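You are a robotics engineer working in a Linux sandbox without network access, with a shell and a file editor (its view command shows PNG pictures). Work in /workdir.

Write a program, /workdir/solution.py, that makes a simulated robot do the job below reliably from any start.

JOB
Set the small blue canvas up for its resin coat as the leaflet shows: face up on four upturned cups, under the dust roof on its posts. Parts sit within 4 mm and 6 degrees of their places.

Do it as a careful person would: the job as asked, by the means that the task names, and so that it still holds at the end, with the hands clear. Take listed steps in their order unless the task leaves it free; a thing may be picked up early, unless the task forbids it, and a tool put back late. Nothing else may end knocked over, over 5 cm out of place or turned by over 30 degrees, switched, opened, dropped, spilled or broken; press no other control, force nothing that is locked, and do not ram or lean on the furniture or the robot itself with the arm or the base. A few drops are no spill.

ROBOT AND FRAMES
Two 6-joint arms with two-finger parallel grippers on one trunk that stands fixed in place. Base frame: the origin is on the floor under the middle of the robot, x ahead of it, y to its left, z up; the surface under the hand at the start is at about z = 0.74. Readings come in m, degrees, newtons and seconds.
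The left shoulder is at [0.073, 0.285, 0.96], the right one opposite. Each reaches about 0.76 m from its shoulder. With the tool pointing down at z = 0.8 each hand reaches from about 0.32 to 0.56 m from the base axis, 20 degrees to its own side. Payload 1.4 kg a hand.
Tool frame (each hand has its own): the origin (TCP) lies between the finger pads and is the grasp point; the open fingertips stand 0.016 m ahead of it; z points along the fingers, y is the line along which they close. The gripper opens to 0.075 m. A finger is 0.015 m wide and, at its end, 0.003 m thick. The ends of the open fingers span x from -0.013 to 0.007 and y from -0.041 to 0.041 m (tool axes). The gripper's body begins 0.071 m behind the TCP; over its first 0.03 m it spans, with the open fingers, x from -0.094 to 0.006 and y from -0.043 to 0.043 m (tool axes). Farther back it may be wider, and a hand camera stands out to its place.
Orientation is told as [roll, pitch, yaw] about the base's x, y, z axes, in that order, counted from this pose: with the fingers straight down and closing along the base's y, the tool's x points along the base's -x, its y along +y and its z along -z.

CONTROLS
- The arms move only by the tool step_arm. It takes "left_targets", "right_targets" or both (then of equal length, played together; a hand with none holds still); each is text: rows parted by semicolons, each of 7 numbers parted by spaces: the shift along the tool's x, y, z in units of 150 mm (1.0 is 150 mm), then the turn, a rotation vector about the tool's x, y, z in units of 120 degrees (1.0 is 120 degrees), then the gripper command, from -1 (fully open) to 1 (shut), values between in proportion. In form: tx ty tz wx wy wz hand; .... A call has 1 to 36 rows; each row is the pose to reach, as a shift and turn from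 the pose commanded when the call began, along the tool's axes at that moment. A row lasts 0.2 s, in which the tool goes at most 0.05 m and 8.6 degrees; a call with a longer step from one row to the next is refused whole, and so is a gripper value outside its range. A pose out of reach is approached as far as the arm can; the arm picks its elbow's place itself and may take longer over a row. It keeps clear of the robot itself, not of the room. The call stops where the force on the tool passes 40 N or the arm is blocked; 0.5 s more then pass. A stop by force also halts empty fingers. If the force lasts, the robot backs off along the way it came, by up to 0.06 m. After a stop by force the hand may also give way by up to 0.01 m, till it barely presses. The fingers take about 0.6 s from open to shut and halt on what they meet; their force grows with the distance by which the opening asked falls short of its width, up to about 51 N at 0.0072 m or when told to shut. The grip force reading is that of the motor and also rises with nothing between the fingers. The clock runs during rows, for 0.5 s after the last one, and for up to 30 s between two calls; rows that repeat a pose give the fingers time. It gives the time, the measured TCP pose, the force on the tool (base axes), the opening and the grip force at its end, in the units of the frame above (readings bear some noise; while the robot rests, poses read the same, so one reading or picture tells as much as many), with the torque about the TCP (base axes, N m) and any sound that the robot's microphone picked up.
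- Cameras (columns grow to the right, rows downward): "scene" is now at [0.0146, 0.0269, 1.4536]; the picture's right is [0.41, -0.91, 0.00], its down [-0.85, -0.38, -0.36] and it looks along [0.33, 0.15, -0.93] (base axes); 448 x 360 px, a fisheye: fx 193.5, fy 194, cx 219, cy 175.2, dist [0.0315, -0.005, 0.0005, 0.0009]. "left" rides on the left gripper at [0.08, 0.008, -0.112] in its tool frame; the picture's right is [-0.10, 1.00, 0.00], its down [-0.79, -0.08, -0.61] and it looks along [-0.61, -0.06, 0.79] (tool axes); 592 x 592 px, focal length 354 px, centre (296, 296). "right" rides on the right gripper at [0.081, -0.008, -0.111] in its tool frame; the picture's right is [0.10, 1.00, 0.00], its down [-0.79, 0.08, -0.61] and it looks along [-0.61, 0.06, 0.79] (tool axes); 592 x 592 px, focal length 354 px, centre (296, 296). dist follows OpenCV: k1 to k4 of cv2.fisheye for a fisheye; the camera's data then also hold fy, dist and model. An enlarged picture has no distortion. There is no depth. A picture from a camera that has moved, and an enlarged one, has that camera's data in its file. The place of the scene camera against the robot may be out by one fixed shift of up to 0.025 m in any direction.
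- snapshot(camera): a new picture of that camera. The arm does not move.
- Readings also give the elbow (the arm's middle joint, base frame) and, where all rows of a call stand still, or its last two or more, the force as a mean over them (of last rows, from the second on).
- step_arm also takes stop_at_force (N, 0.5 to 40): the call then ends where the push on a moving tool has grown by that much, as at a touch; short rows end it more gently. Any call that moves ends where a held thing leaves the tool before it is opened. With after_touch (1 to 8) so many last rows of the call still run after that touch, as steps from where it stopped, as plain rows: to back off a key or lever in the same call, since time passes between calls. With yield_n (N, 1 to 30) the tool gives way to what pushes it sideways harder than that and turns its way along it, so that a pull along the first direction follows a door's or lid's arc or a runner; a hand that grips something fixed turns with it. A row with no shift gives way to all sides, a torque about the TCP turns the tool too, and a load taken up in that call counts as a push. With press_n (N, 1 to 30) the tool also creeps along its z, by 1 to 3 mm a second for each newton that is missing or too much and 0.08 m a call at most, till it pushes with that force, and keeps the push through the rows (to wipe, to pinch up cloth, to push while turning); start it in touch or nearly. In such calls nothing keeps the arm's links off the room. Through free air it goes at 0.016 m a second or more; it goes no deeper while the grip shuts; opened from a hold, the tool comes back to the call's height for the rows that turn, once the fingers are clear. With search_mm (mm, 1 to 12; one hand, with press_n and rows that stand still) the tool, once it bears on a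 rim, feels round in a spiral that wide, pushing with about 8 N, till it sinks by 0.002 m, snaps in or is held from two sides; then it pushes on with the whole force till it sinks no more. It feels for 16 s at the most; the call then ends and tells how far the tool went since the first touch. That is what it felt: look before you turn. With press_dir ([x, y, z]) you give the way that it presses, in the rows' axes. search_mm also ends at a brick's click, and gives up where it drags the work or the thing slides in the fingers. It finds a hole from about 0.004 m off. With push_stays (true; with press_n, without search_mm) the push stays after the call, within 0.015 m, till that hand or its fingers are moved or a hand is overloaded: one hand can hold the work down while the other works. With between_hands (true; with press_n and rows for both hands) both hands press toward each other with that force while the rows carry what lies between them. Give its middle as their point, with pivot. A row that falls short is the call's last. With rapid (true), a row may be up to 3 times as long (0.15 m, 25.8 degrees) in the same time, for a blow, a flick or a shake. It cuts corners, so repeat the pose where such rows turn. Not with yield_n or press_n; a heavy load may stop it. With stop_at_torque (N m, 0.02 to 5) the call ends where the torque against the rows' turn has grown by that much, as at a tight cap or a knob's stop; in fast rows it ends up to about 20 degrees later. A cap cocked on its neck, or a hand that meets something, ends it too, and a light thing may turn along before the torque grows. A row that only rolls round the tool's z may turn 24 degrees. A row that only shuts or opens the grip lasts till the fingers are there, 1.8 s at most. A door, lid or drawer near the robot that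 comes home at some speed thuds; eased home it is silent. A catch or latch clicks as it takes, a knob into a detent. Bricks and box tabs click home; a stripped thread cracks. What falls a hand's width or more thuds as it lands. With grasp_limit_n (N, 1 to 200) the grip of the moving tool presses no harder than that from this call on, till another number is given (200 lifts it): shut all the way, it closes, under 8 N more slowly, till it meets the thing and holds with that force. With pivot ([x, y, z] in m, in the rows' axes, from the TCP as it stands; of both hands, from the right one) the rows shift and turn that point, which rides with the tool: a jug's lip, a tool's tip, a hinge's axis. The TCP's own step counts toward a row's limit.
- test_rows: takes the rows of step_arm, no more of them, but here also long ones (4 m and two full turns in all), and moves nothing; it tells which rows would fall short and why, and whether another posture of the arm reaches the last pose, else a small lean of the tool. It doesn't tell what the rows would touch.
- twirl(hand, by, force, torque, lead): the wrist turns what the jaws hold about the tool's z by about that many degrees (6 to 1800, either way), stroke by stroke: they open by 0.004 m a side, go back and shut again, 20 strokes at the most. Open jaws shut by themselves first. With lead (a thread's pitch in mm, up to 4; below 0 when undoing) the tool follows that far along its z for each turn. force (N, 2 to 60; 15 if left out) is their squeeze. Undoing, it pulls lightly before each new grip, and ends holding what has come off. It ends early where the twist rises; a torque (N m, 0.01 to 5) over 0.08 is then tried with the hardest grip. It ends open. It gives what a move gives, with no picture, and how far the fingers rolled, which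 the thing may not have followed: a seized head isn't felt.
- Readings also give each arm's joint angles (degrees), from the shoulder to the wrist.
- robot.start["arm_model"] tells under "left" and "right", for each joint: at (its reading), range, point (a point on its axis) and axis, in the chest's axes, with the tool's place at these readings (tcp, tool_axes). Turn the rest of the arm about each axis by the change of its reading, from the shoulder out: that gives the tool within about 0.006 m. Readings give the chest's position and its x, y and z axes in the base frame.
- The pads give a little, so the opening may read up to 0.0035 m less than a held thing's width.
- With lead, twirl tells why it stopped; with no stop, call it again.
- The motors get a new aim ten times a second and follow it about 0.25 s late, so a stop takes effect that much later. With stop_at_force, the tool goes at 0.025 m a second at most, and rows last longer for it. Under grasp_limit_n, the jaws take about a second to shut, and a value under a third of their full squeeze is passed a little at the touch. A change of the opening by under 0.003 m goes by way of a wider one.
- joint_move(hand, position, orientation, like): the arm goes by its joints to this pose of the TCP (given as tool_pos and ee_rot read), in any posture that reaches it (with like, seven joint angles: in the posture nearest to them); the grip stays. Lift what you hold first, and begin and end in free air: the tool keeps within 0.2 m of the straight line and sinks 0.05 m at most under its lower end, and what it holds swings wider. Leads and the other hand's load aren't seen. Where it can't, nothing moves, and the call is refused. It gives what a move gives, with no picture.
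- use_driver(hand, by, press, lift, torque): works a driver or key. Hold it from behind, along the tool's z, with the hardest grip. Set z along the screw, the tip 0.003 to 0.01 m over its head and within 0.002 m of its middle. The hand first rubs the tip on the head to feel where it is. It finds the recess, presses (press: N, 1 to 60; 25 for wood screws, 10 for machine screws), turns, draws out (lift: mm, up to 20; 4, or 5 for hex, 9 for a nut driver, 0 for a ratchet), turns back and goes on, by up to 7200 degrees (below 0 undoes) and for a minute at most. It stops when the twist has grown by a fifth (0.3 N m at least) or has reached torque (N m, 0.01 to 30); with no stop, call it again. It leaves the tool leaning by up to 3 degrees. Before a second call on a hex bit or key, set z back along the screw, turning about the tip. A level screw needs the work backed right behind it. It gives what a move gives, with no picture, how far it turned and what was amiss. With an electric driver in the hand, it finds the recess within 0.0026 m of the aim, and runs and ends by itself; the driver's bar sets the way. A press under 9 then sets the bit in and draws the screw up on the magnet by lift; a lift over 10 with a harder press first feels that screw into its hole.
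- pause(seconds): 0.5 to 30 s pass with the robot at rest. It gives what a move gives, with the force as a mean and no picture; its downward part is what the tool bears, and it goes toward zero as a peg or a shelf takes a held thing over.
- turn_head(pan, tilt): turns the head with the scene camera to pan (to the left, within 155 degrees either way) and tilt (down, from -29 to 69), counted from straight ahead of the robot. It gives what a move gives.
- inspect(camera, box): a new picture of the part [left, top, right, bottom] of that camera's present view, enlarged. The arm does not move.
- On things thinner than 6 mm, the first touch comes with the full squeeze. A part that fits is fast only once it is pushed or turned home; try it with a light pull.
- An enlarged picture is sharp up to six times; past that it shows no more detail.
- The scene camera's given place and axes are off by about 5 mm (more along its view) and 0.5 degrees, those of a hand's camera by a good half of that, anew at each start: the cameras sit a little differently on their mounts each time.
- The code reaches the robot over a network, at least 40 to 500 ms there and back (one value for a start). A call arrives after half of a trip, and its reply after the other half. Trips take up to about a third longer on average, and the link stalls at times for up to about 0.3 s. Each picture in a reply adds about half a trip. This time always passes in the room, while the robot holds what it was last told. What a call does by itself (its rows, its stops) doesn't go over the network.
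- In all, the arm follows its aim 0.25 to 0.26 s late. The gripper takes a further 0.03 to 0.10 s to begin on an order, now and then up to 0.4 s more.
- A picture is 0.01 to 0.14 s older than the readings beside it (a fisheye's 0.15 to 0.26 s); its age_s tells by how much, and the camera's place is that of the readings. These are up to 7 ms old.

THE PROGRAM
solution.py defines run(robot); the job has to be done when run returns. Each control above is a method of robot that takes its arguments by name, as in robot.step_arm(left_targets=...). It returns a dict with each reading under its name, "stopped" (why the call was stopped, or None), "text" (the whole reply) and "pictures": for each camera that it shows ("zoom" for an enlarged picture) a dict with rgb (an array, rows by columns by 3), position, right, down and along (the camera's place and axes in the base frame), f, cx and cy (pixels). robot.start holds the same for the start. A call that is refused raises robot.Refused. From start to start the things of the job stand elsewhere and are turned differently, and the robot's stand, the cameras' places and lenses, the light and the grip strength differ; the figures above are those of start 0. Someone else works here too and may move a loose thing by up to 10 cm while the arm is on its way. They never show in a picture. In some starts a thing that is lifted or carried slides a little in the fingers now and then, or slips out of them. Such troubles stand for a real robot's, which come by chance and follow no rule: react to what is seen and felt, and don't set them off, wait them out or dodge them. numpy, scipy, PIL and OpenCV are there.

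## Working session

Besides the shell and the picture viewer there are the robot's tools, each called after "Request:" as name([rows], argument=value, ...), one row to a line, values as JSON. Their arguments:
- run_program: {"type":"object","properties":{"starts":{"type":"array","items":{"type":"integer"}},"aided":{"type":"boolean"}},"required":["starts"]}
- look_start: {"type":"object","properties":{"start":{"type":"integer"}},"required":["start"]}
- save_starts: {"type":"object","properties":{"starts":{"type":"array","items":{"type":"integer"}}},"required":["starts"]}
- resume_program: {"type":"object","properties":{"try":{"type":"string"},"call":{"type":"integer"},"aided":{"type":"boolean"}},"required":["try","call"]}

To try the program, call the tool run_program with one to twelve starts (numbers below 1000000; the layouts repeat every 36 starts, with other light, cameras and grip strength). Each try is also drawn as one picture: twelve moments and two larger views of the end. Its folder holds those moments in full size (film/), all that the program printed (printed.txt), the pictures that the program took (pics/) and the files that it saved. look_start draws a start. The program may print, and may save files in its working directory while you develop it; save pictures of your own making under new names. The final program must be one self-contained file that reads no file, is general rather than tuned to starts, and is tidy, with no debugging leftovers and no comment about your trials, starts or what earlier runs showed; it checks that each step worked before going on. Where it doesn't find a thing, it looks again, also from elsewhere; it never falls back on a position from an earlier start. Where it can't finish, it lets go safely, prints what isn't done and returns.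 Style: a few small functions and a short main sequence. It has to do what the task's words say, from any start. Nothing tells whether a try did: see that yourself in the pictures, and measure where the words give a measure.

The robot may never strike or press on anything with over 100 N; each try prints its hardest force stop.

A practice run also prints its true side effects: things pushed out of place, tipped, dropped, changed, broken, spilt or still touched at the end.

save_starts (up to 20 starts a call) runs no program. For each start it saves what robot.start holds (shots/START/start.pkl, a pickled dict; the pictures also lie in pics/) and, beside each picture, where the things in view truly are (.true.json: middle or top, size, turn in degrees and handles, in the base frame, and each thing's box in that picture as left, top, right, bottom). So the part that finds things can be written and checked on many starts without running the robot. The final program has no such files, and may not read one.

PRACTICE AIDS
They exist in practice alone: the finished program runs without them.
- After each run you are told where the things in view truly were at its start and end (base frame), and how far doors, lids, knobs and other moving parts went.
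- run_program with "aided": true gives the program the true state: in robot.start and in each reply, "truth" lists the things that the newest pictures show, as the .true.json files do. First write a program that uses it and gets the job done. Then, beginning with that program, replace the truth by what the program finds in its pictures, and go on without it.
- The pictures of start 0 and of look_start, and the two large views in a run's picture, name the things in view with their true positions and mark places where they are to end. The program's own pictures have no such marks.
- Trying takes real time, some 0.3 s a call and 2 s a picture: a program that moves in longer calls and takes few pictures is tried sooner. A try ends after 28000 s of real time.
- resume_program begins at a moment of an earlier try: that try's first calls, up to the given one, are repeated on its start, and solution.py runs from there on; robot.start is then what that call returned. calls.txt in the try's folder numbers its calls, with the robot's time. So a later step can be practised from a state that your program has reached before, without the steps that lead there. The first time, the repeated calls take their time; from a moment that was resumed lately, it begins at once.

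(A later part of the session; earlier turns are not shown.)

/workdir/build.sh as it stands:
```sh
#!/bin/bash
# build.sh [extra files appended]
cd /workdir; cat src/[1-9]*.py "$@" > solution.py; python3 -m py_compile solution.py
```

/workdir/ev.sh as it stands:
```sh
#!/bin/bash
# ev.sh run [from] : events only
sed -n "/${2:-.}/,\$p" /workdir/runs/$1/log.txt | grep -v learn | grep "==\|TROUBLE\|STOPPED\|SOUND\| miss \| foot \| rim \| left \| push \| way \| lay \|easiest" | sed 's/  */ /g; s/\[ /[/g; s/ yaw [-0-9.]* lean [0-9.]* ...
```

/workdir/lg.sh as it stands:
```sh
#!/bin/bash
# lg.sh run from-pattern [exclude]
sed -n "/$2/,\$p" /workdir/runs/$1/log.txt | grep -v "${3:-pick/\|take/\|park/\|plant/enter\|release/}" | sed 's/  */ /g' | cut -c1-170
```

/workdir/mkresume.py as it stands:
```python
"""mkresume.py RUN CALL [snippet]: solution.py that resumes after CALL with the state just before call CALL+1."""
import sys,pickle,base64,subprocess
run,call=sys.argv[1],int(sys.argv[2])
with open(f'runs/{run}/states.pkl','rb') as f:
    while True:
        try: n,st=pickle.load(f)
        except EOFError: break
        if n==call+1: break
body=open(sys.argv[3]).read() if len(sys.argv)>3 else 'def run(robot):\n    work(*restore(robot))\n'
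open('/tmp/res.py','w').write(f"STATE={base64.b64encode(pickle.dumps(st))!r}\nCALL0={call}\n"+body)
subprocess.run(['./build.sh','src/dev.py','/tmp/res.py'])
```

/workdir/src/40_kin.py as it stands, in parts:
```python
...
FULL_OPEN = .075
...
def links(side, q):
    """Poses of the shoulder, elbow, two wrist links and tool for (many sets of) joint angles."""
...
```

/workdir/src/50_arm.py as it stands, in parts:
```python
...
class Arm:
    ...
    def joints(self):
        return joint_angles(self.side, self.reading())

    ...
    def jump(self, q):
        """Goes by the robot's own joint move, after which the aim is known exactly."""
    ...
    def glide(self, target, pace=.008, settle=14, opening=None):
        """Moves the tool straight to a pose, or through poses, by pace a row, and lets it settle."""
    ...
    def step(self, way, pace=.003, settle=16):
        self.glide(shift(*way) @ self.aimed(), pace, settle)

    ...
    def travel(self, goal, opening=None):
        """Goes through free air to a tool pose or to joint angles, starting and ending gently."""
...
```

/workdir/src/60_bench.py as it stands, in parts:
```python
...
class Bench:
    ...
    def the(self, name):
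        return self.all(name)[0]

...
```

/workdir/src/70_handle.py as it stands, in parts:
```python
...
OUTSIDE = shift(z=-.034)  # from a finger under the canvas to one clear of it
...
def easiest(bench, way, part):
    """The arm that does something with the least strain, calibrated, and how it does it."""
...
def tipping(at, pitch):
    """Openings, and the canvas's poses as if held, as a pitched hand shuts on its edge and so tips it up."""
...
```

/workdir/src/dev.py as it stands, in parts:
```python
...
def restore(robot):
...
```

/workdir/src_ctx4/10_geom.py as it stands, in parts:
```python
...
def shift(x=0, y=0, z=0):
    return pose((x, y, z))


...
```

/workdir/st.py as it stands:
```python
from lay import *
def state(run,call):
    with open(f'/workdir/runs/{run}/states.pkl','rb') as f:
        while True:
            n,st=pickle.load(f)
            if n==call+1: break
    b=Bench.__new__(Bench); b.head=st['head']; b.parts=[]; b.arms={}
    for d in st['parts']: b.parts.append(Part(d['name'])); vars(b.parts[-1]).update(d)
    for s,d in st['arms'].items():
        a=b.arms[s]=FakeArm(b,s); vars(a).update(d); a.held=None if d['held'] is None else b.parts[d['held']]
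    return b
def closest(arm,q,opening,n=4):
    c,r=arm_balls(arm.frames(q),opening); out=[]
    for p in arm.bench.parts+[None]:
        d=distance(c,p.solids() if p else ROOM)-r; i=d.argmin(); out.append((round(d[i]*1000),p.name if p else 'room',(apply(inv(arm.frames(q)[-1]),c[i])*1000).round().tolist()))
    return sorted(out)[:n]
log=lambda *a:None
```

Request:
run_program(starts=[36,37,40,42,48,57], aided=true)

```text
start 36: the program ran to its end; ended at 542 s after 303 calls; force stops 1, the hardest at 40 N; side effects: none; picture: runs/031_start36/film.png
truly, at the start (base frame, m): drip tray middle [0.41, 0.006, 0.753], turned -89.0 degrees; riser cup middle [0.324, -0.191, 0.762], turned 137.0 degrees; riser cup middle [0.315, -0.303, 0.762], turned -92.0 degrees; riser cup middle [0.263, -0.378, 0.762], turned -162.0 degrees; riser cup middle [0.342, -0.423, 0.762], turned -107.0 degrees; small blue canvas middle [0.471, -0.265, 0.784], turned -90.0 degrees; roof post middle [0.41, -0.383, 0.804], turned -90.0 degrees; roof post middle [0.454, -0.383, 0.804], turned -90.0 degrees; roof post middle [0.498, -0.383, 0.804], turned -90.0 degrees; roof post middle [0.542, -0.383, 0.804], turned -90.0 degrees; dust roof middle [0.394, 0.288, 0.766], turned 80.0 degrees; yellow t-shirt middle [0.443, -0.631, 0.766], its own corners (two of the hem, then the upper outer ends) [[0.461, -0.639, 0.741], [0.427, -0.58, 0.741], [0.405, -0.544, 0.745], [0.509, -0.704, 0.741]], the middle of its top edge [0.443, -0.516, 0.741], 24% lying open; post holder middle [0.476, -0.383, 0.753], turned -90.0 degrees; coating leaflet middle [0.657, 0.048, 0.873], turned -85.0 degrees; canvas block middle [0.471, -0.265, 0.757], turned -90.0 degrees
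truly, at the end (base frame, m): drip tray middle [0.409, 0.006, 0.753], turned -89.0 degrees; riser cup middle [0.461, -0.043, 0.766], turned 133.0 degrees; riser cup middle [0.359, 0.055, 0.766], turned -43.0 degrees; riser cup middle [0.36, -0.046, 0.766], turned -82.0 degrees; riser cup middle [0.458, 0.057, 0.766], turned -69.0 degrees; small blue canvas middle [0.471, -0.265, 0.784], turned -90.0 degrees; roof post middle [0.41, -0.383, 0.804], turned -90.0 degrees; roof post middle [0.454, -0.383, 0.804], turned -90.0 degrees; roof post middle [0.498, -0.383, 0.804], turned -90.0 degrees; roof post middle [0.542, -0.383, 0.804], turned -90.0 degrees; dust roof middle [0.394, 0.288, 0.766], turned 80.0 degrees; coating leaflet middle [0.669, 0.054, 0.873], turned -88.0 degrees; red tape gun middle [0.445, 0.539, 0.769], turned 10.0 degrees; yellow t-shirt middle [0.443, -0.631, 0.766], its own corners (two of the hem, then the upper outer ends) [[0.461, -0.639, 0.741], [0.427, -0.58, 0.741], [0.405, -0.544, 0.745], [0.509, -0.704, 0.741]], the middle of its top edge [0.443, -0.516, 0.741], 24% lying open; post holder middle [0.476, -0.383, 0.753], turned -90.0 degrees
truly, parts that move: brown carton back bottom flap turns from 90 (shut) to 0 (open) degrees: 0 at the start, 0 to 0 on the way, 0 at the end; brown carton right bottom flap turns from 90 (shut) to 0 (open) degrees: -0 at the start, -0 to -0 on the way, -0 at the end; brown carton right wall turns from 90 (shut) to 0 (open) degrees: 2 at the start, 2 to 2 on the way, 2 at the end; brown carton right top flap turns from 90 (shut) to 0 (open) degrees: -0 at the start, -0 to -0 on the way, -0 at the end
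Trouble: the cup is not where it was
Trouble: the fingers missed the canvas
Trouble: the left arm cannot reach there
Trouble: the left arm stopped: stopped in row 2 (left hand): the force on the tool passed its limit at 40 N (the readings are from after the stop); the commanded pose is now the measured one
Trouble: the fingers missed the canvas
Trouble: the left arm cannot reach there
Trouble: the left arm cannot reach there
Trouble: the left arm cannot reach there
Trouble: the left arm cannot reach there
Not in place: canvas, post, post, post, post, roof

start 37: the program ran to its end; ended at 741 s after 395 calls; force stops 0; side effects: none; picture: runs/031_start37/film.png
truly, at the start (base frame, m): drip tray middle [0.519, -0.25, 0.753], turned 91.0 degrees; riser cup middle [0.356, -0.571, 0.762], turned 128.0 degrees; riser cup middle [0.339, -0.41, 0.762], turned 28.0 degrees; riser cup middle [0.352, -0.171, 0.762], turned -71.0 degrees; riser cup middle [0.428, -0.472, 0.762], turned 14.0 degrees; small blue canvas middle [0.578, -0.454, 0.784], turned -96.0 degrees; roof post middle [0.445, -0.592, 0.804], turned -87.0 degrees; roof post middle [0.489, -0.589, 0.804], turned -87.0 degrees; roof post middle [0.533, -0.587, 0.804], turned -87.0 degrees; roof post middle [0.577, -0.584, 0.804], turned -87.0 degrees; dust roof middle [0.46, 0.043, 0.766], turned -173.0 degrees; post holder middle [0.511, -0.588, 0.753], turned -87.0 degrees; yellow t-shirt middle [0.493, -0.831, 0.766], its own corners (two of the hem, then the upper outer ends) [[0.511, -0.839, 0.741], [0.477, -0.781, 0.741], [0.455, -0.744, 0.745], [0.559, -0.904, 0.741]], the middle of its top edge [0.492, -0.716, 0.741], 24% lying open
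truly, at the end (base frame, m): drip tray middle [0.519, -0.25, 0.753], turned 91.0 degrees; riser cup middle [0.567, -0.2, 0.766], turned -179.0 degrees; riser cup middle [0.468, -0.201, 0.766], turned -82.0 degrees; small blue canvas middle [0.52, -0.25, 0.798], turned -89.0 degrees; roof post middle [0.602, -0.144, 0.804], turned -29.0 degrees; roof post middle [0.436, -0.357, 0.804], turned -70.0 degrees; dust roof middle [0.521, -0.25, 0.87], turned 91.0 degrees; brown carton back bottom flap middle [0.372, 0.615, 0.751], turned to 0.0 degrees (shut 90.0, open 0.0); brown carton front bottom flap middle [0.372, 0.765, 0.742], turned to 0.0 degrees (shut 90.0, open 0.0); brown carton back wall middle [0.461, 0.615, 0.751], turned to 178.0 degrees (shut 90.0, open 0.0); brown carton left bottom flap middle [0.376, 0.8, 0.748], turned to 0.0 degrees (shut 90.0, open 0.0)
truly, parts that move: brown carton back bottom flap turns from 90 (shut) to 0 (open) degrees: 0 at the start, 0 to 0 on the way, 0 at the end; brown carton front bottom flap turns from 90 (shut) to 0 (open) degrees: 0 at the start, 0 to 0 on the way, 0 at the end; brown carton back wall turns from 90 (shut) to 0 (open) degrees: 178 at the start, 178 to 178 on the way, 178 at the end; brown carton left bottom flap turns from 90 (shut) to 0 (open) degrees: 0 at the start, 0 to 0 on the way, 0 at the end; brown carton right bottom flap turns from 90 (shut) to 0 (open) degrees: -0 at the start, -0 to -0 on the way, -0 at the end; brown carton right wall turns from 90 (shut) to 0 (open) degrees: 2 at the start, 2 to 2 on the way, 2 at the end
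Trouble: no arm gets at the roof
Trouble: no arm gets at the roof
Trouble: no arm gets at the roof
Trouble: no arm gets at the roof
Trouble: no arm gets at the roof
Trouble: no arm gets at the roof
Trouble: no arm gets at the roof
Not in place: roof

start 40: the program ran to its end; ended at 581 s after 279 calls; force stops 0; side effects: none; picture: runs/031_start40/film.png
truly, at the start (base frame, m): drip tray middle [0.406, 0.05, 0.753], turned -93.0 degrees; riser cup middle [0.237, -0.159, 0.762], turned 74.0 degrees; riser cup middle [0.276, -0.261, 0.762], turned -90.0 degrees; riser cup middle [0.268, -0.337, 0.762], turned 74.0 degrees; riser cup middle [0.654, -0.334, 0.762], turned -93.0 degrees; small blue canvas middle [0.427, -0.193, 0.784], turned -94.0 degrees; roof post middle [0.343, -0.317, 0.804], turned -89.0 degrees; roof post middle [0.387, -0.316, 0.804], turned -89.0 degrees; roof post middle [0.431, -0.315, 0.804], turned -89.0 degrees; roof post middle [0.475, -0.314, 0.804], turned -89.0 degrees; dust roof middle [0.375, 0.324, 0.766], turned -13.0 degrees; post holder middle [0.409, -0.316, 0.753], turned -89.0 degrees; coating leaflet middle [0.64, 0.082, 0.873], turned -87.0 degrees; yellow t-shirt middle [0.393, -0.581, 0.766], its own corners (two of the hem, then the upper outer ends) [[0.411, -0.589, 0.741], [0.377, -0.531, 0.741], [0.355, -0.494, 0.745], [0.459, -0.654, 0.741]], the middle of its top edge [0.392, -0.466, 0.741], 24% lying open
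truly, at the end (base frame, m): drip tray middle [0.404, 0.048, 0.753], turned -92.0 degrees; riser cup middle [0.356, 0.101, 0.766], turned 122.0 degrees; riser cup middle [0.331, -0.191, 0.761], turned -92.0 degrees; riser cup middle [0.268, -0.337, 0.762], turned 74.0 degrees; small blue canvas middle [0.427, -0.193, 0.784], turned -94.0 degrees; roof post middle [0.343, -0.317, 0.804], turned -89.0 degrees; roof post middle [0.387, -0.316, 0.804], turned -89.0 degrees; roof post middle [0.431, -0.315, 0.804], turned -89.0 degrees; roof post middle [0.475, -0.314, 0.804], turned -89.0 degrees; dust roof middle [0.375, 0.324, 0.766], turned -13.0 degrees; yellow t-shirt middle [0.393, -0.581, 0.766], its own corners (two of the hem, then the upper outer ends) [[0.411, -0.589, 0.741], [0.377, -0.531, 0.741], [0.355, -0.494, 0.745], [0.459, -0.654, 0.741]], the middle of its top edge [0.392, -0.466, 0.741], 24% lying open; red tape gun middle [0.395, 0.589, 0.769], turned 10.0 degrees; brown carton back bottom flap middle [0.273, 0.865, 0.751], turned to 0.0 degrees (shut 90.0, open 0.0); post holder middle [0.409, -0.316, 0.753], turned -89.0 degrees
truly, parts that move: brown carton back bottom flap turns from 90 (shut) to 0 (open) degrees: 0 at the start, 0 to 0 on the way, 0 at the end; brown carton right wall turns from 90 (shut) to 0 (open) degrees: 2 at the start, 2 to 2 on the way, 2 at the end; brown carton right bottom flap turns from 90 (shut) to 0 (open) degrees: -0 at the start, -0 to -0 on the way, -0 at the end
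Trouble: the cup is not to be seen in the fingers
Trouble: the cup is not to be seen in the fingers
Trouble: the cup is not to be seen in the fingers
Trouble: the cup is not to be seen in the fingers
Trouble: the cup is not to be seen in the fingers
Trouble: the right arm stopped: stopped in row 27 (right hand): the held thing left the tool; the commanded pose is now the measured one
Trouble: the cup is not where it was
Trouble: the right arm stopped: stopped in row 11 (right hand): the held thing left the tool; the commanded pose is now the measured one
Trouble: no arm gets at the cup
Trouble: no arm gets at the cup
Trouble: no arm gets at the cup
Trouble: no arm gets at the cup
Trouble: no arm gets at the cup
Trouble: no arm gets at the cup
Trouble: no arm gets at the cup
Not in place: cup, cup, canvas, post, post, post, post, roof

start 42: the program ran to its end; ended at 627 s after 314 calls; force stops 0; side effects: none; picture: runs/031_start42/film.png
truly, at the start (base frame, m): drip tray middle [0.507, -0.016, 0.753], turned 90.0 degrees; riser cup middle [0.343, -0.385, 0.762], turned 150.0 degrees; riser cup middle [0.356, -0.273, 0.762], turned -87.0 degrees; riser cup middle [0.688, -0.302, 0.762], turned 52.0 degrees; riser cup middle [0.335, -0.151, 0.762], turned -80.0 degrees; small blue canvas middle [0.556, -0.245, 0.784], turned -90.0 degrees; roof post middle [0.47, -0.367, 0.804], turned -95.0 degrees; roof post middle [0.514, -0.372, 0.804], turned -95.0 degrees; roof post middle [0.558, -0.376, 0.804], turned -95.0 degrees; roof post middle [0.601, -0.38, 0.804], turned -95.0 degrees; dust roof middle [0.478, 0.296, 0.766], turned -82.0 degrees; yellow t-shirt middle [0.493, -0.631, 0.766], its own corners (two of the hem, then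 the upper outer ends) [[0.511, -0.639, 0.741], [0.477, -0.581, 0.741], [0.455, -0.544, 0.745], [0.559, -0.704, 0.741]], the middle of its top edge [0.492, -0.516, 0.741], 24% lying open; post holder middle [0.536, -0.374, 0.753], turned -95.0 degrees; coating leaflet middle [0.737, 0.085, 0.873], turned -91.0 degrees; canvas block middle [0.556, -0.245, 0.757], turned -90.0 degrees
truly, at the end (base frame, m): drip tray middle [0.521, -0.011, 0.753], turned 90.0 degrees; riser cup middle [0.47, 0.038, 0.766], turned -146.0 degrees; riser cup middle [0.471, -0.06, 0.766], turned -28.0 degrees; riser cup middle [0.561, -0.002, 0.77], turned 75.0 degrees; riser cup middle [0.57, -0.06, 0.766], turned -81.0 degrees; small blue canvas middle [0.529, -0.118, 0.78], turned -89.0 degrees; roof post middle [0.47, -0.367, 0.804], turned -95.0 degrees; roof post middle [0.514, -0.372, 0.804], turned -95.0 degrees; roof post middle [0.601, -0.38, 0.804], turned -95.0 degrees; dust roof middle [0.478, 0.296, 0.766], turned -82.0 degrees; red tape gun middle [0.495, 0.539, 0.769], turned 10.0 degrees; brown carton right bottom flap middle [0.376, 0.78, 0.744], turned to -0.0 degrees (shut 90.0, open 0.0); yellow t-shirt middle [0.493, -0.631, 0.766], its own corners (two of the hem, then the upper outer ends) [[0.511, -0.639, 0.741], [0.477, -0.581, 0.741], [0.455, -0.544, 0.745], [0.559, -0.704, 0.741]], the middle of its top edge [0.492, -0.516, 0.741], 24% lying open; brown carton back bottom flap middle [0.372, 0.815, 0.751], turned to 0.0 degrees (shut 90.0, open 0.0); brown carton right wall middle [0.461, 0.78, 0.744], turned to 2.0 degrees (shut 90.0, open 0.0)
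truly, parts that move: brown carton back bottom flap turns from 90 (shut) to 0 (open) degrees: 0 at the start, 0 to 0 on the way, 0 at the end; brown carton right bottom flap turns from 90 (shut) to 0 (open) degrees: -0 at the start, -0 to -0 on the way, -0 at the end; brown carton right wall turns from 90 (shut) to 0 (open) degrees: 2 at the start, 2 to 2 on the way, 2 at the end
Trouble: the canvas is not where it was
Trouble: the canvas is not where it was
Trouble: the fingers missed the canvas
Trouble: the canvas is not to be found
Trouble: the canvas is not to be found
Trouble: the canvas is not to be found
Not in place: canvas, post, post, post, post, roof

start 48: the program ran to its end; ended at 873 s after 479 calls; force stops 0; side effects: none; picture: runs/031_start48/film.png
truly, at the start (base frame, m): drip tray middle [0.409, -0.043, 0.753], turned -93.0 degrees; riser cup middle [0.241, -0.126, 0.762], turned 69.0 degrees; riser cup middle [0.238, -0.265, 0.762], turned 51.0 degrees; riser cup middle [0.262, -0.425, 0.762], turned -40.0 degrees; riser cup middle [0.33, -0.287, 0.762], turned -25.0 degrees; small blue canvas middle [0.459, -0.3, 0.784], turned -90.0 degrees; roof post middle [0.366, -0.443, 0.804], turned -86.0 degrees; roof post middle [0.41, -0.44, 0.804], turned -86.0 degrees; roof post middle [0.454, -0.437, 0.804], turned -86.0 degrees; roof post middle [0.497, -0.434, 0.804], turned -86.0 degrees; dust roof middle [0.394, 0.233, 0.766], turned 6.0 degrees; yellow t-shirt middle [0.393, -0.681, 0.766], its own corners (two of the hem, then the upper outer ends) [[0.411, -0.689, 0.741], [0.377, -0.631, 0.741], [0.355, -0.594, 0.745], [0.459, -0.754, 0.741]], the middle of its top edge [0.392, -0.566, 0.741], 24% lying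 open; post holder middle [0.432, -0.439, 0.753], turned -86.0 degrees; canvas block middle [0.459, -0.3, 0.757], turned -90.0 degrees; coating leaflet middle [0.644, 0.004, 0.873], turned -89.0 degrees
truly, at the end (base frame, m): drip tray middle [0.409, -0.043, 0.753], turned -94.0 degrees; riser cup middle [0.355, -0.09, 0.766], turned 29.0 degrees; riser cup middle [0.363, 0.011, 0.766], turned 54.0 degrees; riser cup middle [0.462, 0.003, 0.766], turned 18.0 degrees; small blue canvas middle [0.409, -0.044, 0.798], turned -94.0 degrees; roof post middle [0.5, 0.056, 0.804], turned -47.0 degrees; roof post middle [0.331, 0.068, 0.804], turned -30.0 degrees; roof post middle [0.487, -0.152, 0.804], turned -63.0 degrees; roof post middle [0.317, -0.142, 0.804], turned -43.0 degrees; dust roof middle [0.412, -0.047, 0.87], turned -95.0 degrees; brown carton back bottom flap middle [0.272, 0.765, 0.751], turned to 0.0 degrees (shut 90.0, open 0.0); yellow t-shirt middle [0.393, -0.681, 0.766], its own corners (two of the hem, then the upper outer ends) [[0.411, -0.689, 0.741], [0.377, -0.631, 0.741], [0.355, -0.594, 0.745], [0.459, -0.754, 0.741]], the middle of its top edge [0.392, -0.566, 0.741], 24% lying open; red tape gun middle [0.395, 0.489, 0.769], turned 10.0 degrees; post holder middle [0.43, -0.438, 0.753], turned -85.0 degrees; brown carton back wall middle [0.361, 0.765, 0.751], turned to 178.0 degrees (shut 90.0, open 0.0)
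truly, parts that move: brown carton back bottom flap turns from 90 (shut) to 0 (open) degrees: 0 at the start, 0 to 0 on the way, 0 at the end; brown carton back wall turns from 90 (shut) to 0 (open) degrees: 178 at the start, 178 to 178 on the way, 178 at the end; brown carton right bottom flap turns from 90 (shut) to 0 (open) degrees: -0 at the start, -0 to -0 on the way, -0 at the end; brown carton right wall turns from 90 (shut) to 0 (open) degrees: 2 at the start, 2 to 2 on the way, 2 at the end
Trouble: a post does not enter its socket
Trouble: a post does not enter its socket
Trouble: the roof is not where it was
Trouble: no arm gets at the canvas
Trouble: no arm gets at the canvas
Trouble: no arm gets at the canvas
Trouble: no arm gets at the canvas
Trouble: no arm gets at the canvas
Trouble: no arm gets at the canvas
Not in place: canvas, roof

start 57: the program ran to its end; ended at 1305 s after 678 calls; force stops 0; side effects: none; picture: runs/031_start57/film.png
truly, at the start (base frame, m): drip tray middle [0.364, 0.026, 0.753], turned -87.0 degrees; riser cup middle [0.311, -0.266, 0.762], turned -4.0 degrees; riser cup middle [0.227, -0.21, 0.762], turned -132.0 degrees; riser cup middle [0.232, -0.375, 0.762], turned -19.0 degrees; riser cup middle [0.358, -0.185, 0.762], turned -78.0 degrees; small blue canvas middle [0.522, -0.208, 0.784], turned -81.0 degrees; roof post middle [0.366, -0.341, 0.804], turned -92.0 degrees; roof post middle [0.41, -0.343, 0.804], turned -92.0 degrees; roof post middle [0.454, -0.344, 0.804], turned -92.0 degrees; roof post middle [0.498, -0.346, 0.804], turned -92.0 degrees; dust roof middle [0.344, 0.31, 0.766], turned 87.0 degrees; post holder middle [0.432, -0.343, 0.753], turned -92.0 degrees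; canvas block middle [0.522, -0.208, 0.757], turned -81.0 degrees; coating leaflet middle [0.6, 0.124, 0.873], turned -92.0 degrees; yellow t-shirt middle [0.393, -0.581, 0.766], its own corners (two of the hem, then the upper outer ends) [[0.411, -0.589, 0.741], [0.377, -0.531, 0.741], [0.355, -0.494, 0.745], [0.459, -0.654, 0.741]], the middle of its top edge [0.392, -0.466, 0.741], 24% lying open
truly, at the end (base frame, m): drip tray middle [0.359, 0.022, 0.753], turned -86.0 degrees; riser cup middle [0.306, 0.067, 0.766], turned 30.0 degrees; riser cup middle [0.313, -0.032, 0.766], turned -165.0 degrees; small blue canvas middle [0.359, 0.02, 0.798], turned -176.0 degrees; roof post middle [0.437, 0.133, 0.804], turned -67.0 degrees; roof post middle [0.267, 0.121, 0.804], turned -19.0 degrees; roof post middle [0.451, -0.077, 0.804], turned -51.0 degrees; roof post middle [0.282, -0.089, 0.804], turned -40.0 degrees; dust roof middle [0.36, 0.024, 0.87], turned 93.0 degrees; yellow t-shirt middle [0.393, -0.581, 0.766], its own corners (two of the hem, then the upper outer ends) [[0.411, -0.589, 0.741], [0.377, -0.531, 0.741], [0.355, -0.494, 0.745], [0.459, -0.654, 0.741]], the middle of its top edge [0.392, -0.466, 0.741], 24% lying open; red tape gun middle [0.395, 0.589, 0.769], turned 10.0 degrees; brown carton back bottom flap middle [0.273, 0.865, 0.751], turned to 0.0 degrees (shut 90.0, open 0.0); post holder middle [0.429, -0.343, 0.753], turned -92.0 degrees
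truly, parts that move: brown carton back bottom flap turns from 90 (shut) to 0 (open) degrees: 0 at the start, 0 to 0 on the way, 0 at the end; brown carton right bottom flap turns from 90 (shut) to 0 (open) degrees: -0 at the start, -0 to -0 on the way, -0 at the end; brown carton right wall turns from 90 (shut) to 0 (open) degrees: 2 at the start, 2 to 2 on the way, 2 at the end
Trouble: a post does not enter its socket
Trouble: a post does not enter its socket
Trouble: a post does not enter its socket
Trouble: a post does not enter its socket
Trouble: a post does not enter its socket
Trouble: a post does not enter its socket
Trouble: a post does not enter its socket
Trouble: a post does not enter its socket
Trouble: a post does not enter its socket
Trouble: a post does not enter its socket
Trouble: a post does not enter its socket
The canvas lies on its cups under the roof.
```

```bash
cd /workdir; for r in runs/031*; do echo "#### $r"; tail -1 $r/printed.txt; ./ev.sh ${r#runs/} | sed 's/\[[-0-9. ]*\] -> \[[-0-9. ]*\]//; s/easiest //; s/miss //g' | cut -c1-420; done
```

```text
#### runs/031_start36
Not in place: canvas, post, post, post, post, roof

[23 13s] == cup  right 1.5; [-0.8 -3. -4.1]; [-2.8 1.1 -3.9]; [2. -0.2 2.5]; [-0.2 -0.5 -1.4];
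[68 136s] == cup  right 0.9; @[72 TROUBLE the cup is not where it was;
[88 161s] == cup  right 0.9; [-1.5 -0.1 -2.1];
[114 221s] == cup  right 0.8; [1.1 0.6 0.5];
[140 274s] == cup  right 0.7; [1.4 1.4 1.8];
[166 325s] == canvas  left 7.5; way 0 8 slant -5; @[182 TROUBLE the fingers missed the canvas;
[194 389s] == canvas  left 8.2; way 0 8 slant -5; @[197 TROUBLE the left arm cannot reach there;
[209 405s] == canvas  left 8.2; way -90 18 slant 5; @[212 STOPPED step_arm stopped in row 2 (left hand): the force on the tool passed its limit at 40 N (the readings a; @[212 TROUBLE the left arm stopped: stopped in row 2 (left hand): the force on the tool passed its limit at 40 N (t;
[225 424s] == canvas  left 7.5; way 0 8 slant -5; @[231 TROUBLE the fingers missed the canvas;
[243 457s] == canvas  left 7.5; way 0 8 slant -5; @[246 TROUBLE the left arm cannot reach there;
[258 477s] == canvas  left 7.5; way 0 8 slant -5; @[261 TROUBLE the left arm cannot reach there;
[273 498s] == canvas  left 7.5; way 0 8 slant -5; @[276 TROUBLE the left arm cannot reach there;
[288 518s] == canvas  left 7.5; way 0 8 slant -5; @[291 TROUBLE the left arm cannot reach there;
#### runs/031_start37
Not in place: roof

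[23 14s] == cup  right 1.4; [-1.4 -2.6 -1.6]; [1.3 0.6 0.9];
[62 127s] == cup  right 1.4; [-0.9 0.3 -1.2];
[88 179s] == cup  right 0.7; [0.8 -0.2 -4.2]; [-0.6 -0.3 -0.3];
[117 238s] == cup  right 0.7; [2. 0.1 0.4];
[143 290s] == canvas  right 10.5; way -6 10 slant 15; lay 1 24; [1.7 -0. 3.5];
[169 356s] == post  right 3.3; [1.9 1.2 2.5]; [-1.1 -0.8 -1.6]; [-0.3 -0.8 0.1]; foot [2.4 0.4 -5.2]; foot [1.7 0.5 -21.3];
[205 430s] == post  right 3.0; [1.2 -0.1 -1.7]; [0.8 -0.3 -0.4]; foot [0.3 -0.1 -6.8]; foot [0.3 -0.3 -20.4];
[240 497s] == post  right 3.0; [-0.9 -0.2 0.1]; foot [0.3 -0.2 -7.5]; foot [-0.1 -0.1 -22.1];
[272 562s] == post  right 3.7; [-0.8 1.2 -0.7]; [1.5 -0.4 0.7]; [-1.2 -1.5 0.1]; [0.7 0.2 -1. ]; foot [-0.3 -0. -6.9]; foot [-0. -0.1 -22.1];
[311 639s] == roof  right 2.1; [-0.5 1. 2.1];
[339 697s] == roof  right 127.8; @[339 TROUBLE no arm gets at the roof;
[347 697s] == roof  right 127.9; @[347 TROUBLE no arm gets at the roof;
[355 697s] == roof  right 127.9; @[355 TROUBLE no arm gets at the roof;
[363 697s] == roof  right 127.9; @[363 TROUBLE no arm gets at the roof;
[371 697s] == roof  right 127.9; @[371 TROUBLE no arm gets at the roof;
[379 697s] == roof  right 128.0; @[379 TROUBLE no arm gets at the roof;
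[387 697s] == roof  right 127.8; @[387 TROUBLE no arm gets at the roof;
#### runs/031_start40
Not in place: cup, cup, canvas, post, post, post, post, roof

[23 14s] == cup  right 2.6; @[43 TROUBLE the cup is not to be seen in the fingers;
[52 123s] == cup  @[55 TROUBLE the cup is not to be seen in the fingers;
[64 152s] == cup  @[67 TROUBLE the cup is not to be seen in the fingers;
[76 181s] == cup  @[79 TROUBLE the cup is not to be seen in the fingers;
[88 210s] == cup  @[91 TROUBLE the cup is not to be seen in the fingers;
[100 239s] == cup  @[101 STOPPED step_arm stopped in row 27 (right hand): the held thing left the tool; the commanded pose is now the ; @[101 TROUBLE the right arm stopped: stopped in row 27 (right hand): the held thing left the tool; the commanded po;
[118 266s] == cup  right 38.3; [0.6 -0.3 -0.6];
[144 340s] == cup  left 1.2; @[156 TROUBLE the cup is not where it was;
[172 402s] == cup  right 1.2; [1.4 -0.9 0.5];
[198 472s] == cup  right 1.2; @[206 STOPPED step_arm stopped in row 11 (right hand): the held thing left the tool; the commanded pose is now the ; @[206 TROUBLE the right arm stopped: stopped in row 11 (right hand): the held thing left the tool; the commanded po;
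[223 520s] == cup  left 71.0; @[223 TROUBLE no arm gets at the cup;
[231 520s] == cup  left 72.1; @[231 TROUBLE no arm gets at the cup;
[239 520s] == cup  left 71.1; @[239 TROUBLE no arm gets at the cup;
[247 520s] == cup  left 72.1; @[247 TROUBLE no arm gets at the cup;
[255 520s] == cup  left 72.1; @[255 TROUBLE no arm gets at the cup;
[263 520s] == cup  left 72.1; @[263 TROUBLE no arm gets at the cup;
[271 520s] == cup  left 71.0; @[271 TROUBLE no arm gets at the cup;
#### runs/031_start42
Not in place: canvas, post, post, post, post, roof

[23 12s] == cup  right 4.9; [1. -0.1 2. ];
[59 116s] == cup  right 1.7; [1. -0.2 -1.5];
[85 166s] == cup  right 1.3; [1.3 -0.3 -1.5];
[111 216s] == cup  right 0.8; [2.5 0.4 1.2]; [0.4 0.4 -5.4]; [0.1 -0.7 -2.8];
[143 276s] == canvas  right 8.5; way 0 20 slant -10; lay 0 8; [-0.8 -2.3 -3.9]; [0.2 1.2 1.5];
[174 347s] == canvas  right 24.1; way 14 26 slant 20; @[176 TROUBLE the canvas is not where it was;
[190 374s] == canvas  right 24.7; way 14 22 slant 20; @[192 TROUBLE the canvas is not where it was;
[204 397s] == canvas  right 49.0; way 101 26 slant -15; lay 90 16; [2.2 -1.5 2.1]; [-0.2 -0.2 1.2];
[233 465s] == canvas  right 3.2; way 6 10 slant -5; @[239 TROUBLE the fingers missed the canvas;
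[253 506s] == canvas  @[272 TROUBLE the canvas is not to be found;
[280 561s] == canvas  @[289 TROUBLE the canvas is not to be found;
[297 589s] == canvas  @[306 TROUBLE the canvas is not to be found;
#### runs/031_start48
Not in place: canvas, roof

[23 13s] == cup  right 1.2; [-0.1 -0.2 -3.9];
[59 119s] == cup  right 0.8; [0.9 -0.9 3.3];
[85 170s] == cup  right 0.8; [-0.1 1. -1.9];
[111 221s] == cup  right 0.8; [-1.4 -1.3 -0.4];
[137 272s] == canvas  left 12.9; way -90 24 slant 15; lay -93 8; [-0.9 -1. -1. ];
[175 367s] == canvas  left 0.7; push [-0.1 -1. 0. ] 18 tool z [-0. -0.6 -0.8] x [0. 0.8 -0.6]; left 4.2; left 1.5; left -0.3;
[195 404s] == post  right 3.6; [-1.8 -1.1 -7. ]; [1.2 -1.1 1.1]; [-1.7 0. 0.3]; [1.8 0.7 0.6]; [1.1 -0.2 2.5]; foot [0.5 -0.2 -8.7]; foot [0.9 0. -20.6];
[237 484s] == post  right 1.8; [2.8 2.2 5.2]; [-1.7 -1.3 -2.6]; [0.5 -0.6 -2.1]; foot [-0.4 0.2 -3.2]; @[260 TROUBLE a post does not enter its socket;
[269 550s] == post  [1.7 -0.5 -1.4]; [0.9 -0.5 1.5]; foot [-0. 0.2 -9.6]; foot [-0.5 0.8 -22.2];
[295 595s] == post  right 1.8; [4.4 -1.4 -0. ]; [-2.6 0.3 -3.9]; [-0.1 -0.4 0.8]; foot [4.1 -0.7 0.6]; @[318 TROUBLE a post does not enter its socket;
[327 659s] == post  [-3.2 -0.4 2.2]; [1.6 -0.3 1.8]; [0. -0.4 0.4]; foot [-0.1 -0.1 -9.1]; foot [-0.4 -0.1 -20.4];
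[356 706s] == post  right 1.8; [1.5 0.7 -1.6]; [0.7 -0.1 -0.6]; foot [0. -0. -7.3]; foot [0.1 0.3 -22.5];
[389 768s] == roof  left 2.1; [-0.1 0.7 1.2];
[415 822s] == roof  right 1.1; @[417 TROUBLE the roof is not where it was;
[431 843s] == canvas  right 293.0; @[431 TROUBLE no arm gets at the canvas;
[439 843s] == canvas  left 264.4; @[439 TROUBLE no arm gets at the canvas;
[447 843s] == canvas  left 266.0; @[447 TROUBLE no arm gets at the canvas;
[455 843s] == canvas  left 264.6; @[455 TROUBLE no arm gets at the canvas;
[463 843s] == canvas  left 264.5; @[463 TROUBLE no arm gets at the canvas;
[471 843s] == canvas  left 264.8; @[471 TROUBLE no arm gets at the canvas;
#### runs/031_start57
The canvas lies on its cups under the roof.

[23 12s] == cup  right 1.4; [-0.3 -0.8 -4.1]; [0.1 -0.8 1.1];
[62 119s] == cup  right 0.8; [1.7 -2.3 -3.7]; [0.4 0.1 0.9];
[91 175s] == cup  right 1.5; [-1.2 0.4 -0. ];
[117 224s] == cup  right 2.5; [-1.9 -0.6 -0.8];
[143 276s] == canvas  left 8.2; way 9 8 slant -5; lay -87 18; [0.6 -1.2 -0.4];
[179 376s] == canvas  left 0.8; push [0.1 -1. 0. ] 18 tool z [0. -0.6 -0.8] x [-0. 0.8 -0.6]; left 4.5; left -1.6;
[197 409s] == post  right 4.2; [1.5 -0.9 1.8]; [0.9 -0.1 1.9]; foot [5.4 1.1 0.3]; @[217 TROUBLE a post does not enter its socket;
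[226 471s] == post  [0.1 1.3 -3.1]; [-0.2 -0.8 0. ]; foot [11.6 3.3 0.2]; @[239 TROUBLE a post does not enter its socket;
[248 514s] == post  [-1.1 -2.5 -0.4]; [-0.2 -0.2 -2.9]; foot [0.4 1.8 -0.6]; @[261 TROUBLE a post does not enter its socket;
[270 556s] == post  [-1.1 0.7 -1.4]; [-1.4 -2.9 -6.7]; [-0.8 0.9 5. ]; [-0.1 -1.4 -0.8]; [3. 5.1 8.1]; [-2.1 -2.1 -0.1]; foot [15.3 4.8 -10.4]; @[295 TROUBLE a post does not enter its socket;
[304 618s] == post  [-3.4 0.7 8.9]; [4.3 2.6 -1.3]; [2.8 0.9 -3.2]; [-1.7 -2.8 -3.8]; [-1.4 1.5 0.7]; [1.7 -0.5 0.1]; foot [-0.1 -1.1 -1.6]; @[329 TROUBLE a post does not enter its socket;
[338 680s] == post  [1.2 -0.1 4.8]; [-0.8 -0.3 -5.9]; [-0. -0.7 5. ]; [-1.1 0.2 -3.1]; foot [5.7 3.3 -0.1]; @[357 TROUBLE a post does not enter its socket;
[366 730s] == post  [-0.9 2. -0.2]; [-0.6 1.5 3.1]; [1.6 -1.1 2.5]; [0.5 2. -1.2]; [-1.3 -1.4 -1.7]; [0.4 -0.3 -3.4]; foot [3.8 3.3 -0.4]; @[391 TROUBLE a post does not enter its socket;
[400 791s] == post  [-1.6 -1.8 -1.1]; [0.4 -1.6 -5.9]; [0.5 -0.2 2.6]; foot [0.6 -0.1 -4.4]; foot [0.4 -0.4 -19.4];
[429 841s] == post  right 1.9; [1.8 -2. -1.7]; [-1.9 1. 1.2]; [1.1 -2.9 0.1]; [0.7 0.9 0.7]; foot [2.5 4.5 1.5]; @[455 TROUBLE a post does not enter its socket;
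[464 913s] == post  [1. -1.8 -2.6]; [1.7 1.5 1.2]; [-1.1 -1.6 -0.1]; [0.6 1.8 0. ]; [-0.2 -1.8 -1. ]; [0.3 0.4 1.9]; foot [2.9 4.8 1.5]; @[489 TROUBLE a post does not enter its socket;
[498 974s] == post  [2. -0.6 0.5]; [-0. 1.8 1.9]; [0.8 -2.5 -2.1]; [-1.4 0.2 -0.5]; [0.7 -1.7 -0.7]; [0.4 3. 2.7]; foot [-1.2 -1.1 -4.7]; foot [-0.9 -0.9 -20.3];
[536 1038s] == post  right 1.8; [1.7 -0.5 -3.4]; [-0.2 1.6 0.8]; [0.3 -0.1 -0.3]; foot [5.9 1.8 0.9]; @[559 TROUBLE a post does not enter its socket;
[568 1101s] == post  [0.1 -0.1 0. ]; foot [5.6 1.1 -0.4]; @[578 TROUBLE a post does not enter its socket;
[587 1135s] == post  [-1.8 -0.4 -1.4]; [-0. 0.5 2.3]; foot [-0.2 -0.5 -9.1]; foot [0. -0.5 -20.4];
[613 1179s] == post  right 1.7; [0.6 0.5 -0.9]; foot [0. -0.2 -7. ]; foot [-0. -0.2 -21. ];
[643 1236s] == roof  left 1.1; [-2. 3.1 -1.1]; [0.6 -2. 1.3]; [-1.6 1.9 -1. ]; [0.7 -0.7 -0.4];
```

```bash
cd /workdir; ./lg.sh 031_start36 "== canvas" "zzz" | grep -v "update\|refit" | head -36
```

```text
[166 325s] == canvas [ 478.9 -284.9 775. ] yaw 0.1 lean 0.0 -> [417.3 -13.9 789. ] yaw 91.3 lean 0.0
[167 336s] calibrate/travel l n21 [340.9 55.2 876.7] lag [-3.3 2.1 0.8] q [-40 17 109 33 -2 2] w 74.9 g 0.1 F [-3.0, 3.8, -0.2]
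[168 336s] fit99 calibrate/register tray sh 0.95 n 332 [413.3 -14.3 750.1] yaw 87.7 lean 4.1 d [-4. -0.4 10.1] T [409, 6, 753] -89.0 0 E [-4.9 -0.1 10. ]
[168 336s] learn left err [ 0. 0.2 0.1 3.2 -0.3 4. 22.1 -13.1 -0.1]
[169 341s] calibrate/travel l n15 [357.3 -72. 879.4] lag [ 1.4 -0.5 2.4] q [-54 41 69 66 19 97] w 74.9 g 0.1 F [-2.6, 5.0, -0.8]
[170 341s] fit100 calibrate/register tray sh 0.93 n 309 [415.1 -14. 740.8] yaw 91.2 lean 0.2 d [-2.1 -0.1 0.8] T [409, 6, 753] -89.0 0 E [-2.1 -0.1 0.8]
[170 341s] learn left err [ 0. 0.3 0.2 3. -0.3 4.1 22.8 -12.9 0.2]
[171 347s] calibrate/travel l n22 [440.3 59.6 884.6] lag [ 0.6 -1.4 -0.7] q [-32 42 67 68 -14 -59] w 74.9 g 0.1 F [3.1, -3.4, 1.5]
[172 347s] fit101 calibrate/register tray sh 0.97 n 314 [418.7 -12.1 739.8] yaw 91.5 lean 0.2 d [ 1.4 1.8 -0.2] T [409, 6, 753] -89.0 0 E [ 1.4 1.8 -0.2]
[172 347s] learn left err [ -0.1 0.2 0.3 3.1 -0.2 4.2 23.6 -13.4 -0.1]
[173 354s] calibrate/travel l n24 [400.8 6.1 891.6] lag [-0.7 2.9 -6.8] q [-29 25 100 41 -17 98] w 74.9 g 0.0 F [2.6, -1.7, 0.7]
[174 354s] fit102 calibrate/register tray sh 0.96 n 263 [416.6 -14.9 739.9] yaw 91.2 lean 0.4 d [-0.7 -1. -0.1] T [409, 6, 753] -89.0 0 E [-0.6 -1.1 -0.1]
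[174 354s] learn left err [ 0. 0.2 0.3 3. -0.3 4. 22.5 -13.5 0.1]
[175 360s] park/travel l n19 [ 149.9 511.3 1000.4] lag [ 2.2 -4. -3.6] q [ 75 -1 100 75 0 1] w 74.9 g 0.0 F [0.7, -3.1, -2.4]
[176 360s] easiest left 7.5
[176 360s] way 0 8 slant -5
[177 370s] pick_by_edge/travel l n32 [ 395. -271.2 842.8] lag [15.4 13.1 9.5] q [-73 67 75 -32 68 106] w 74.9 g 0.1 F [-1.2, 5.0, 1.8]
[179 371s] pick_by_edge/glide l n16 [ 395.3 -271. 842.1] lag [15.7 13.3 33.8] q [-73 67 75 -32 68 106] w 74.9 g 0.1 F [-1.7, 4.1, 1.6]
[180 372s] pick_by_edge/glide l n20 [ 395.2 -270.9 841.4] lag [-2.5 32. 70.5] q [-73 67 75 -32 68 106] w 74.9 g 0.1 F [-1.3, 3.4, 2.0]
[181 373s] pick_by_edge/glide l n24 [ 395.2 -270.9 841.4] lag [ 0.5 32.1 73.3] q [-73 67 75 -32 68 106] w 74.9 g 0.1 F [-1.0, 5.0, 2.1]
[182 378s] take/grip l n8 [ 395.7 -272. 843.2] lag [ 0.9 31. 75.1] q [-73 68 75 -34 68 106] w 0.0 g 10.2 F [-0.4, 1.3, 2.4]
[182 378s] TROUBLE the fingers missed the canvas
[184 382s] release/grip l n4 [ 395.7 -272. 843.1] lag [ 0.9 31. 75. ] q [-73 68 75 -34 68 106] w 30.3 g 0.1 F [-0.5, 3.1, 1.3]
[185 383s] withdraw/glide l n12 [ 395.7 -272. 843. ] lag [50.3 27.9 67.6] q [-73 68 75 -34 68 106] w 30.3 g 0.2 F [-0.7, 1.6, 1.0]
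[186 389s] park/travel l n33 [ 472.7 323.1 1054. ] lag [ 325. -192.3 50. ] q [-5 28 54 86 36 44] w 30.3 g 0.0 F [7.9, -2.5, 2.5]
[194 389s] == canvas [ 479.4 -284.7 775. ] yaw 0.1 lean 0.0 -> [417.3 -13.8 789. ] yaw 91.3 lean 0.0
[194 389s] easiest left 8.2
[194 389s] way 0 8 slant -5
[195 396s] pick_by_edge/travel l n33 [ 472.4 322. 1053. ] lag [ 92.3 606.1 219.8] q [-5 28 54 86 35 44] w 74.6 g 0.2 F [-0.3, -0.7, -0.8]
[197 398s] pick_by_edge/glide l n16 [ 459.5 325.7 1051.8] lag [ 79.4 609.9 243.6] q [-4 26 57 86 34 43] w 74.6 g 0.0 F [-3.7, 0.9, -3.2]
[197 398s] TROUBLE the left arm cannot reach there
[199 401s] release/grip l n4 [ 459.5 325.6 1052.3] lag [ 79.4 609.8 244.1] q [-4 26 57 86 34 43] w 74.6 g 0.0 F [-1.6, 0.5, -1.3]
[200 402s] withdraw/glide l n12 [ 461.2 317.1 1053.9] lag [ 88.4 628.9 204.6] q [-6 26 57 86 35 45] w 74.6 g 0.2 F [-7.0, 3.3, -5.0]
[201 405s] park/travel l n33 [ 594.8 387.4 1006.4] lag [ 447.1 -127.9 2.4] q [ 0 58 18 77 44 17] w 74.6 g 0.1 F [-3.5, 0.2, -0.2]
[209 405s] == canvas [ 479.4 -284.7 775. ] yaw 0.1 lean 0.0 -> [417.3 -13.9 789. ] yaw 91.3 lean 0.0
[209 405s] easiest left 8.2
```

```bash
cd /workdir && sed -n 176,181p runs/031_start36/calls.txt | cut -c1-300; ls runs/031_start36 | grep -v fit; cat > /tmp/t.py <<'E'
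import sys; sys.path.insert(0,'/workdir')
from st import *
b=state('031_start36',177); a=b.arms['left']
q=np.array([-73,67,75,-32,68,106.]); print(a.aim,closest(a,q,.075,3)); print([f[:3,3].round(3) for f in links('left',q)])
for c in (179,180): 
    a=state('031_start36',c).arms['left']; print(a.aim,closest(a,a.aim,.075,8),[f[:3,3].round(3) for f in links('left',a.aim)])
E
python3 /tmp/t.py; grep -h "pick_by_edge/glide\|lay/glide" runs/0{28,31}*/log.txt | sed 's/  */ /g' | awk '{print}' | grep " l n" | sed 's/.*glide//; s/w .*//' | head -30
```

```text
176 359.8 s inspect
177 370.1 s step_arm
178 370.1 s inspect
179 371.2 s step_arm
180 372.0 s step_arm
181 372.9 s step_arm
calls.txt
film
film.png
log.txt
pics
printed.txt
solution.py
states.pkl
truth0.pkl
[-75.09  70.68  72.73 -34.58  68.85 107.61] [(13, 'canvas', [2.0, 34.0, 10.0]), (21, 'room', [-108.0, -23.0, -194.0]), (39, 'block', [-3.0, 35.0, 10.0])]
[array([0.07, 0.28, 0.96]), array([0.14, 0.05, 1.06]), array([ 0.2 , -0.14,  0.91]), array([ 0.21, -0.21,  0.88]), array([ 0.38, -0.26,  0.86])]
[-75.09  74.88  70.49 -36.53  68.85 107.61] [(5, 'room', [-108.0, -25.0, -193.0]), (12, 'canvas', [-3.0, 34.0, 10.0]), (37, 'block', [-3.0, 34.0, 10.0]), (42, 'tray', [-89.0, 53.0, -55.0]), (88, 'holder', [2.0, 34.0, 10.0]), (99, 'cup', [-89.0, 53.0, -55.0]), (106, 'post', [2.0, -34.0, 10.0]), (122, 'post', [2.0, -34.0, 10.0])] [array([0.07, 0.28, 0.96]), array([0.13, 0.03, 1.03]), array([ 0.18, -0.15,  0.86]), array([ 0.2 , -0.22,  0.84]), array([ 0.36, -0.27,  0.82])]
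[-73.6   87.83  54.58 -38.61  66.57 105.64] [(-29, 'room', [-89.0, 53.0, -55.0]), (4, 'canvas', [-3.0, -35.0, 10.0]), (19, 'block', [-3.0, 34.0, 10.0]), (57, 'tray', [-85.0, -0.0, -112.0]), (66, 'holder', [2.0, 34.0, 10.0]), (84, 'post', [2.0, 34.0, 10.0]), (98, 'post', [2.0, -35.0, 10.0]), (115, 'cup', [-80.0, -0.0, -85.0])] [array([0.07, 0.28, 0.96]), array([0.14, 0.03, 0.97]), array([ 0.2 , -0.16,  0.81]), array([ 0.22, -0.23,  0.8 ]), array([ 0.38, -0.29,  0.78])]
 l n16 [ 438.2 -171.6 809.6] lag [ 0.7 -0.3 -0.7] q [-41 64 92 -52 -27 73] 
 l n17 [ 447.9 -203.8 807.8] lag [-0.3 -2. 5.7] q [-43 69 81 -48 -26 73] 
 l n24 [ 448.6 -197.3 818.5] lag [0.4 1.3 1.2] q [-42 66 84 -47 -26 74] 
 l n13 [381.7 87.2 834.5] lag [-3.4 0.5 -4.8] q [-11 43 139 -74 -54 61] 
 l n30 [382.3 82.8 813.8] lag [-0.7 -1.5 0.1] q [-12 50 137 -80 -54 62] 
 l n7 [382.8 84.7 813.9] lag [-1. -1.1 0.2] q [-12 50 137 -79 -54 62] 
 l n13 [370.5 115.7 818.5] lag [-0.9 -1. -2.4] q [ -6 47 142 -77 -59 58] 
 l n16 [ 444.6 -221.3 808.5] lag [-0.7 -0.4 -0.5] q [-65 71 83 -44 55 103] 
 l n17 [ 478.6 -223.8 804.4] lag [-0.6 0.6 0.7] q [-61 75 75 -42 52 101] 
 l n24 [ 475.7 -225.5 806. ] lag [-0.3 -0.6 0.6] q [-62 74 75 -42 52 101] 
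 l n12 [382.6 90.9 844.4] lag [-1.7 1.4 -4.4] q [ -9 53 89 60 -72 -23] 
 l n30 [382.7 88.2 814.9] lag [ 0.3 -0.8 1.9] q [ -9 58 89 55 -74 -23] 
 l n7 [382.8 89.3 814. ] lag [ 0.6 -0.5 2.9] q [ -9 58 89 55 -74 -23] 
 l n13 [390.6 120.6 820.6] lag [-0.2 -0.6 -0.5] q [ -5 61 82 71 -71 -35] 
 l n16 [ 408.3 -133.4 816.2] lag [ 2.3 -2.1 5.7] q [-38 52 111 -46 -23 64] 
 l n17 [ 418.8 -158.6 796. ] lag [ 0.3 -1.2 3.2] q [-39 58 102 -44 -21 65] 
 l n24 [ 417.9 -159.3 829.5] lag [-0.7 -2.9 3.8] q [-39 53 104 -41 -22 65] 
 l n12 [394. 105.5 826.5] lag [-2.6 0.4 -6.5] q [ -3 48 138 -70 -57 61] 
 l n30 [394.7 103.4 814.9] lag [-0.4 0.3 -0. ] q [ -3 52 137 -74 -57 61] 
 l n7 [395.8 103.2 814.3] lag [ 0.3 0.5 -0.6] q [ -3 52 136 -74 -57 61] 
 l n13 [380.6 132. 822. ] lag [ 0.6 -0.4 1.4] q [ 2 49 141 -72 -62 58] 
 l n16 [ 395.3 -271. 842.1] lag [15.7 13.3 33.8] q [-73 67 75 -32 68 106] 
 l n20 [ 395.2 -270.9 841.4] lag [-2.5 32. 70.5] q [-73 67 75 -32 68 106] 
 l n24 [ 395.2 -270.9 841.4] lag [ 0.5 32.1 73.3] q [-73 67 75 -32 68 106] 
 l n16 [ 459.5 325.7 1051.8] lag [ 79.4 609.9 243.6] q [-4 26 57 86 34 43] 
 l n16 [587.9 388.7 963.5] lag [0. 0. 0.] q [ 0 60 25 76 44 17] 
 l n16 [ 395. -273.8 842.4] lag [15.3 10.5 34.1] q [-73 68 74 -32 68 106] 
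 l n19 [ 394.9 -273.9 842.4] lag [-3.1 26. 72.1] q [-73 68 74 -32 68 106] 
 l n24 [ 394.9 -273.9 842.4] lag [-0.1 26.1 74.9] q [-73 68 74 -32 68 106] 
 l n16 [ 501.8 306.1 1080.3] lag [122.2 590.4 272. ] q [-8 28 50 81 40 48] 
```

```bash
cd /workdir && cat > /tmp/x.py <<'E'
def run(robot):
    b, _ = restore(robot)
    cv = b.the('canvas')
    arm, grasp, way = easiest(b, edge_pinch, cv)
    tools = tipping(*way)[1] @ grasp
    arm.travel(shift(z=.025) @ tools[0] @ OUTSIDE, FULL_OPEN)
    print([k for k in b.now if not k.startswith(('left_', 'right_'))], b.now['stopped'])
    print([l for l in b.now['text'].splitlines() if not l.startswith(('left_', 'right_', 'chest', 'head'))])
    arm.glide(tools[0] @ OUTSIDE, settle=12)
    print([l for l in b.now['text'].splitlines() if not l.startswith(('left_', 'right_', 'chest', 'head'))])
    arm.jump(arm.joints() - [0, 3, 0, 0, 0, 0])
    print([l for l in b.now['text'].splitlines() if not l.startswith(('left_', 'right_', 'chest', 'head'))], arm.joints() - arm.aim)
    arm.step((0, 0, .03))
    print([l for l in b.now['text'].splitlines() if not l.startswith(('left_', 'right_', 'chest', 'head'))], arm.joints() - arm.aim)
E
python3 mkresume.py 031_start36 176 /tmp/x.py
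```

```text
(no output)
```

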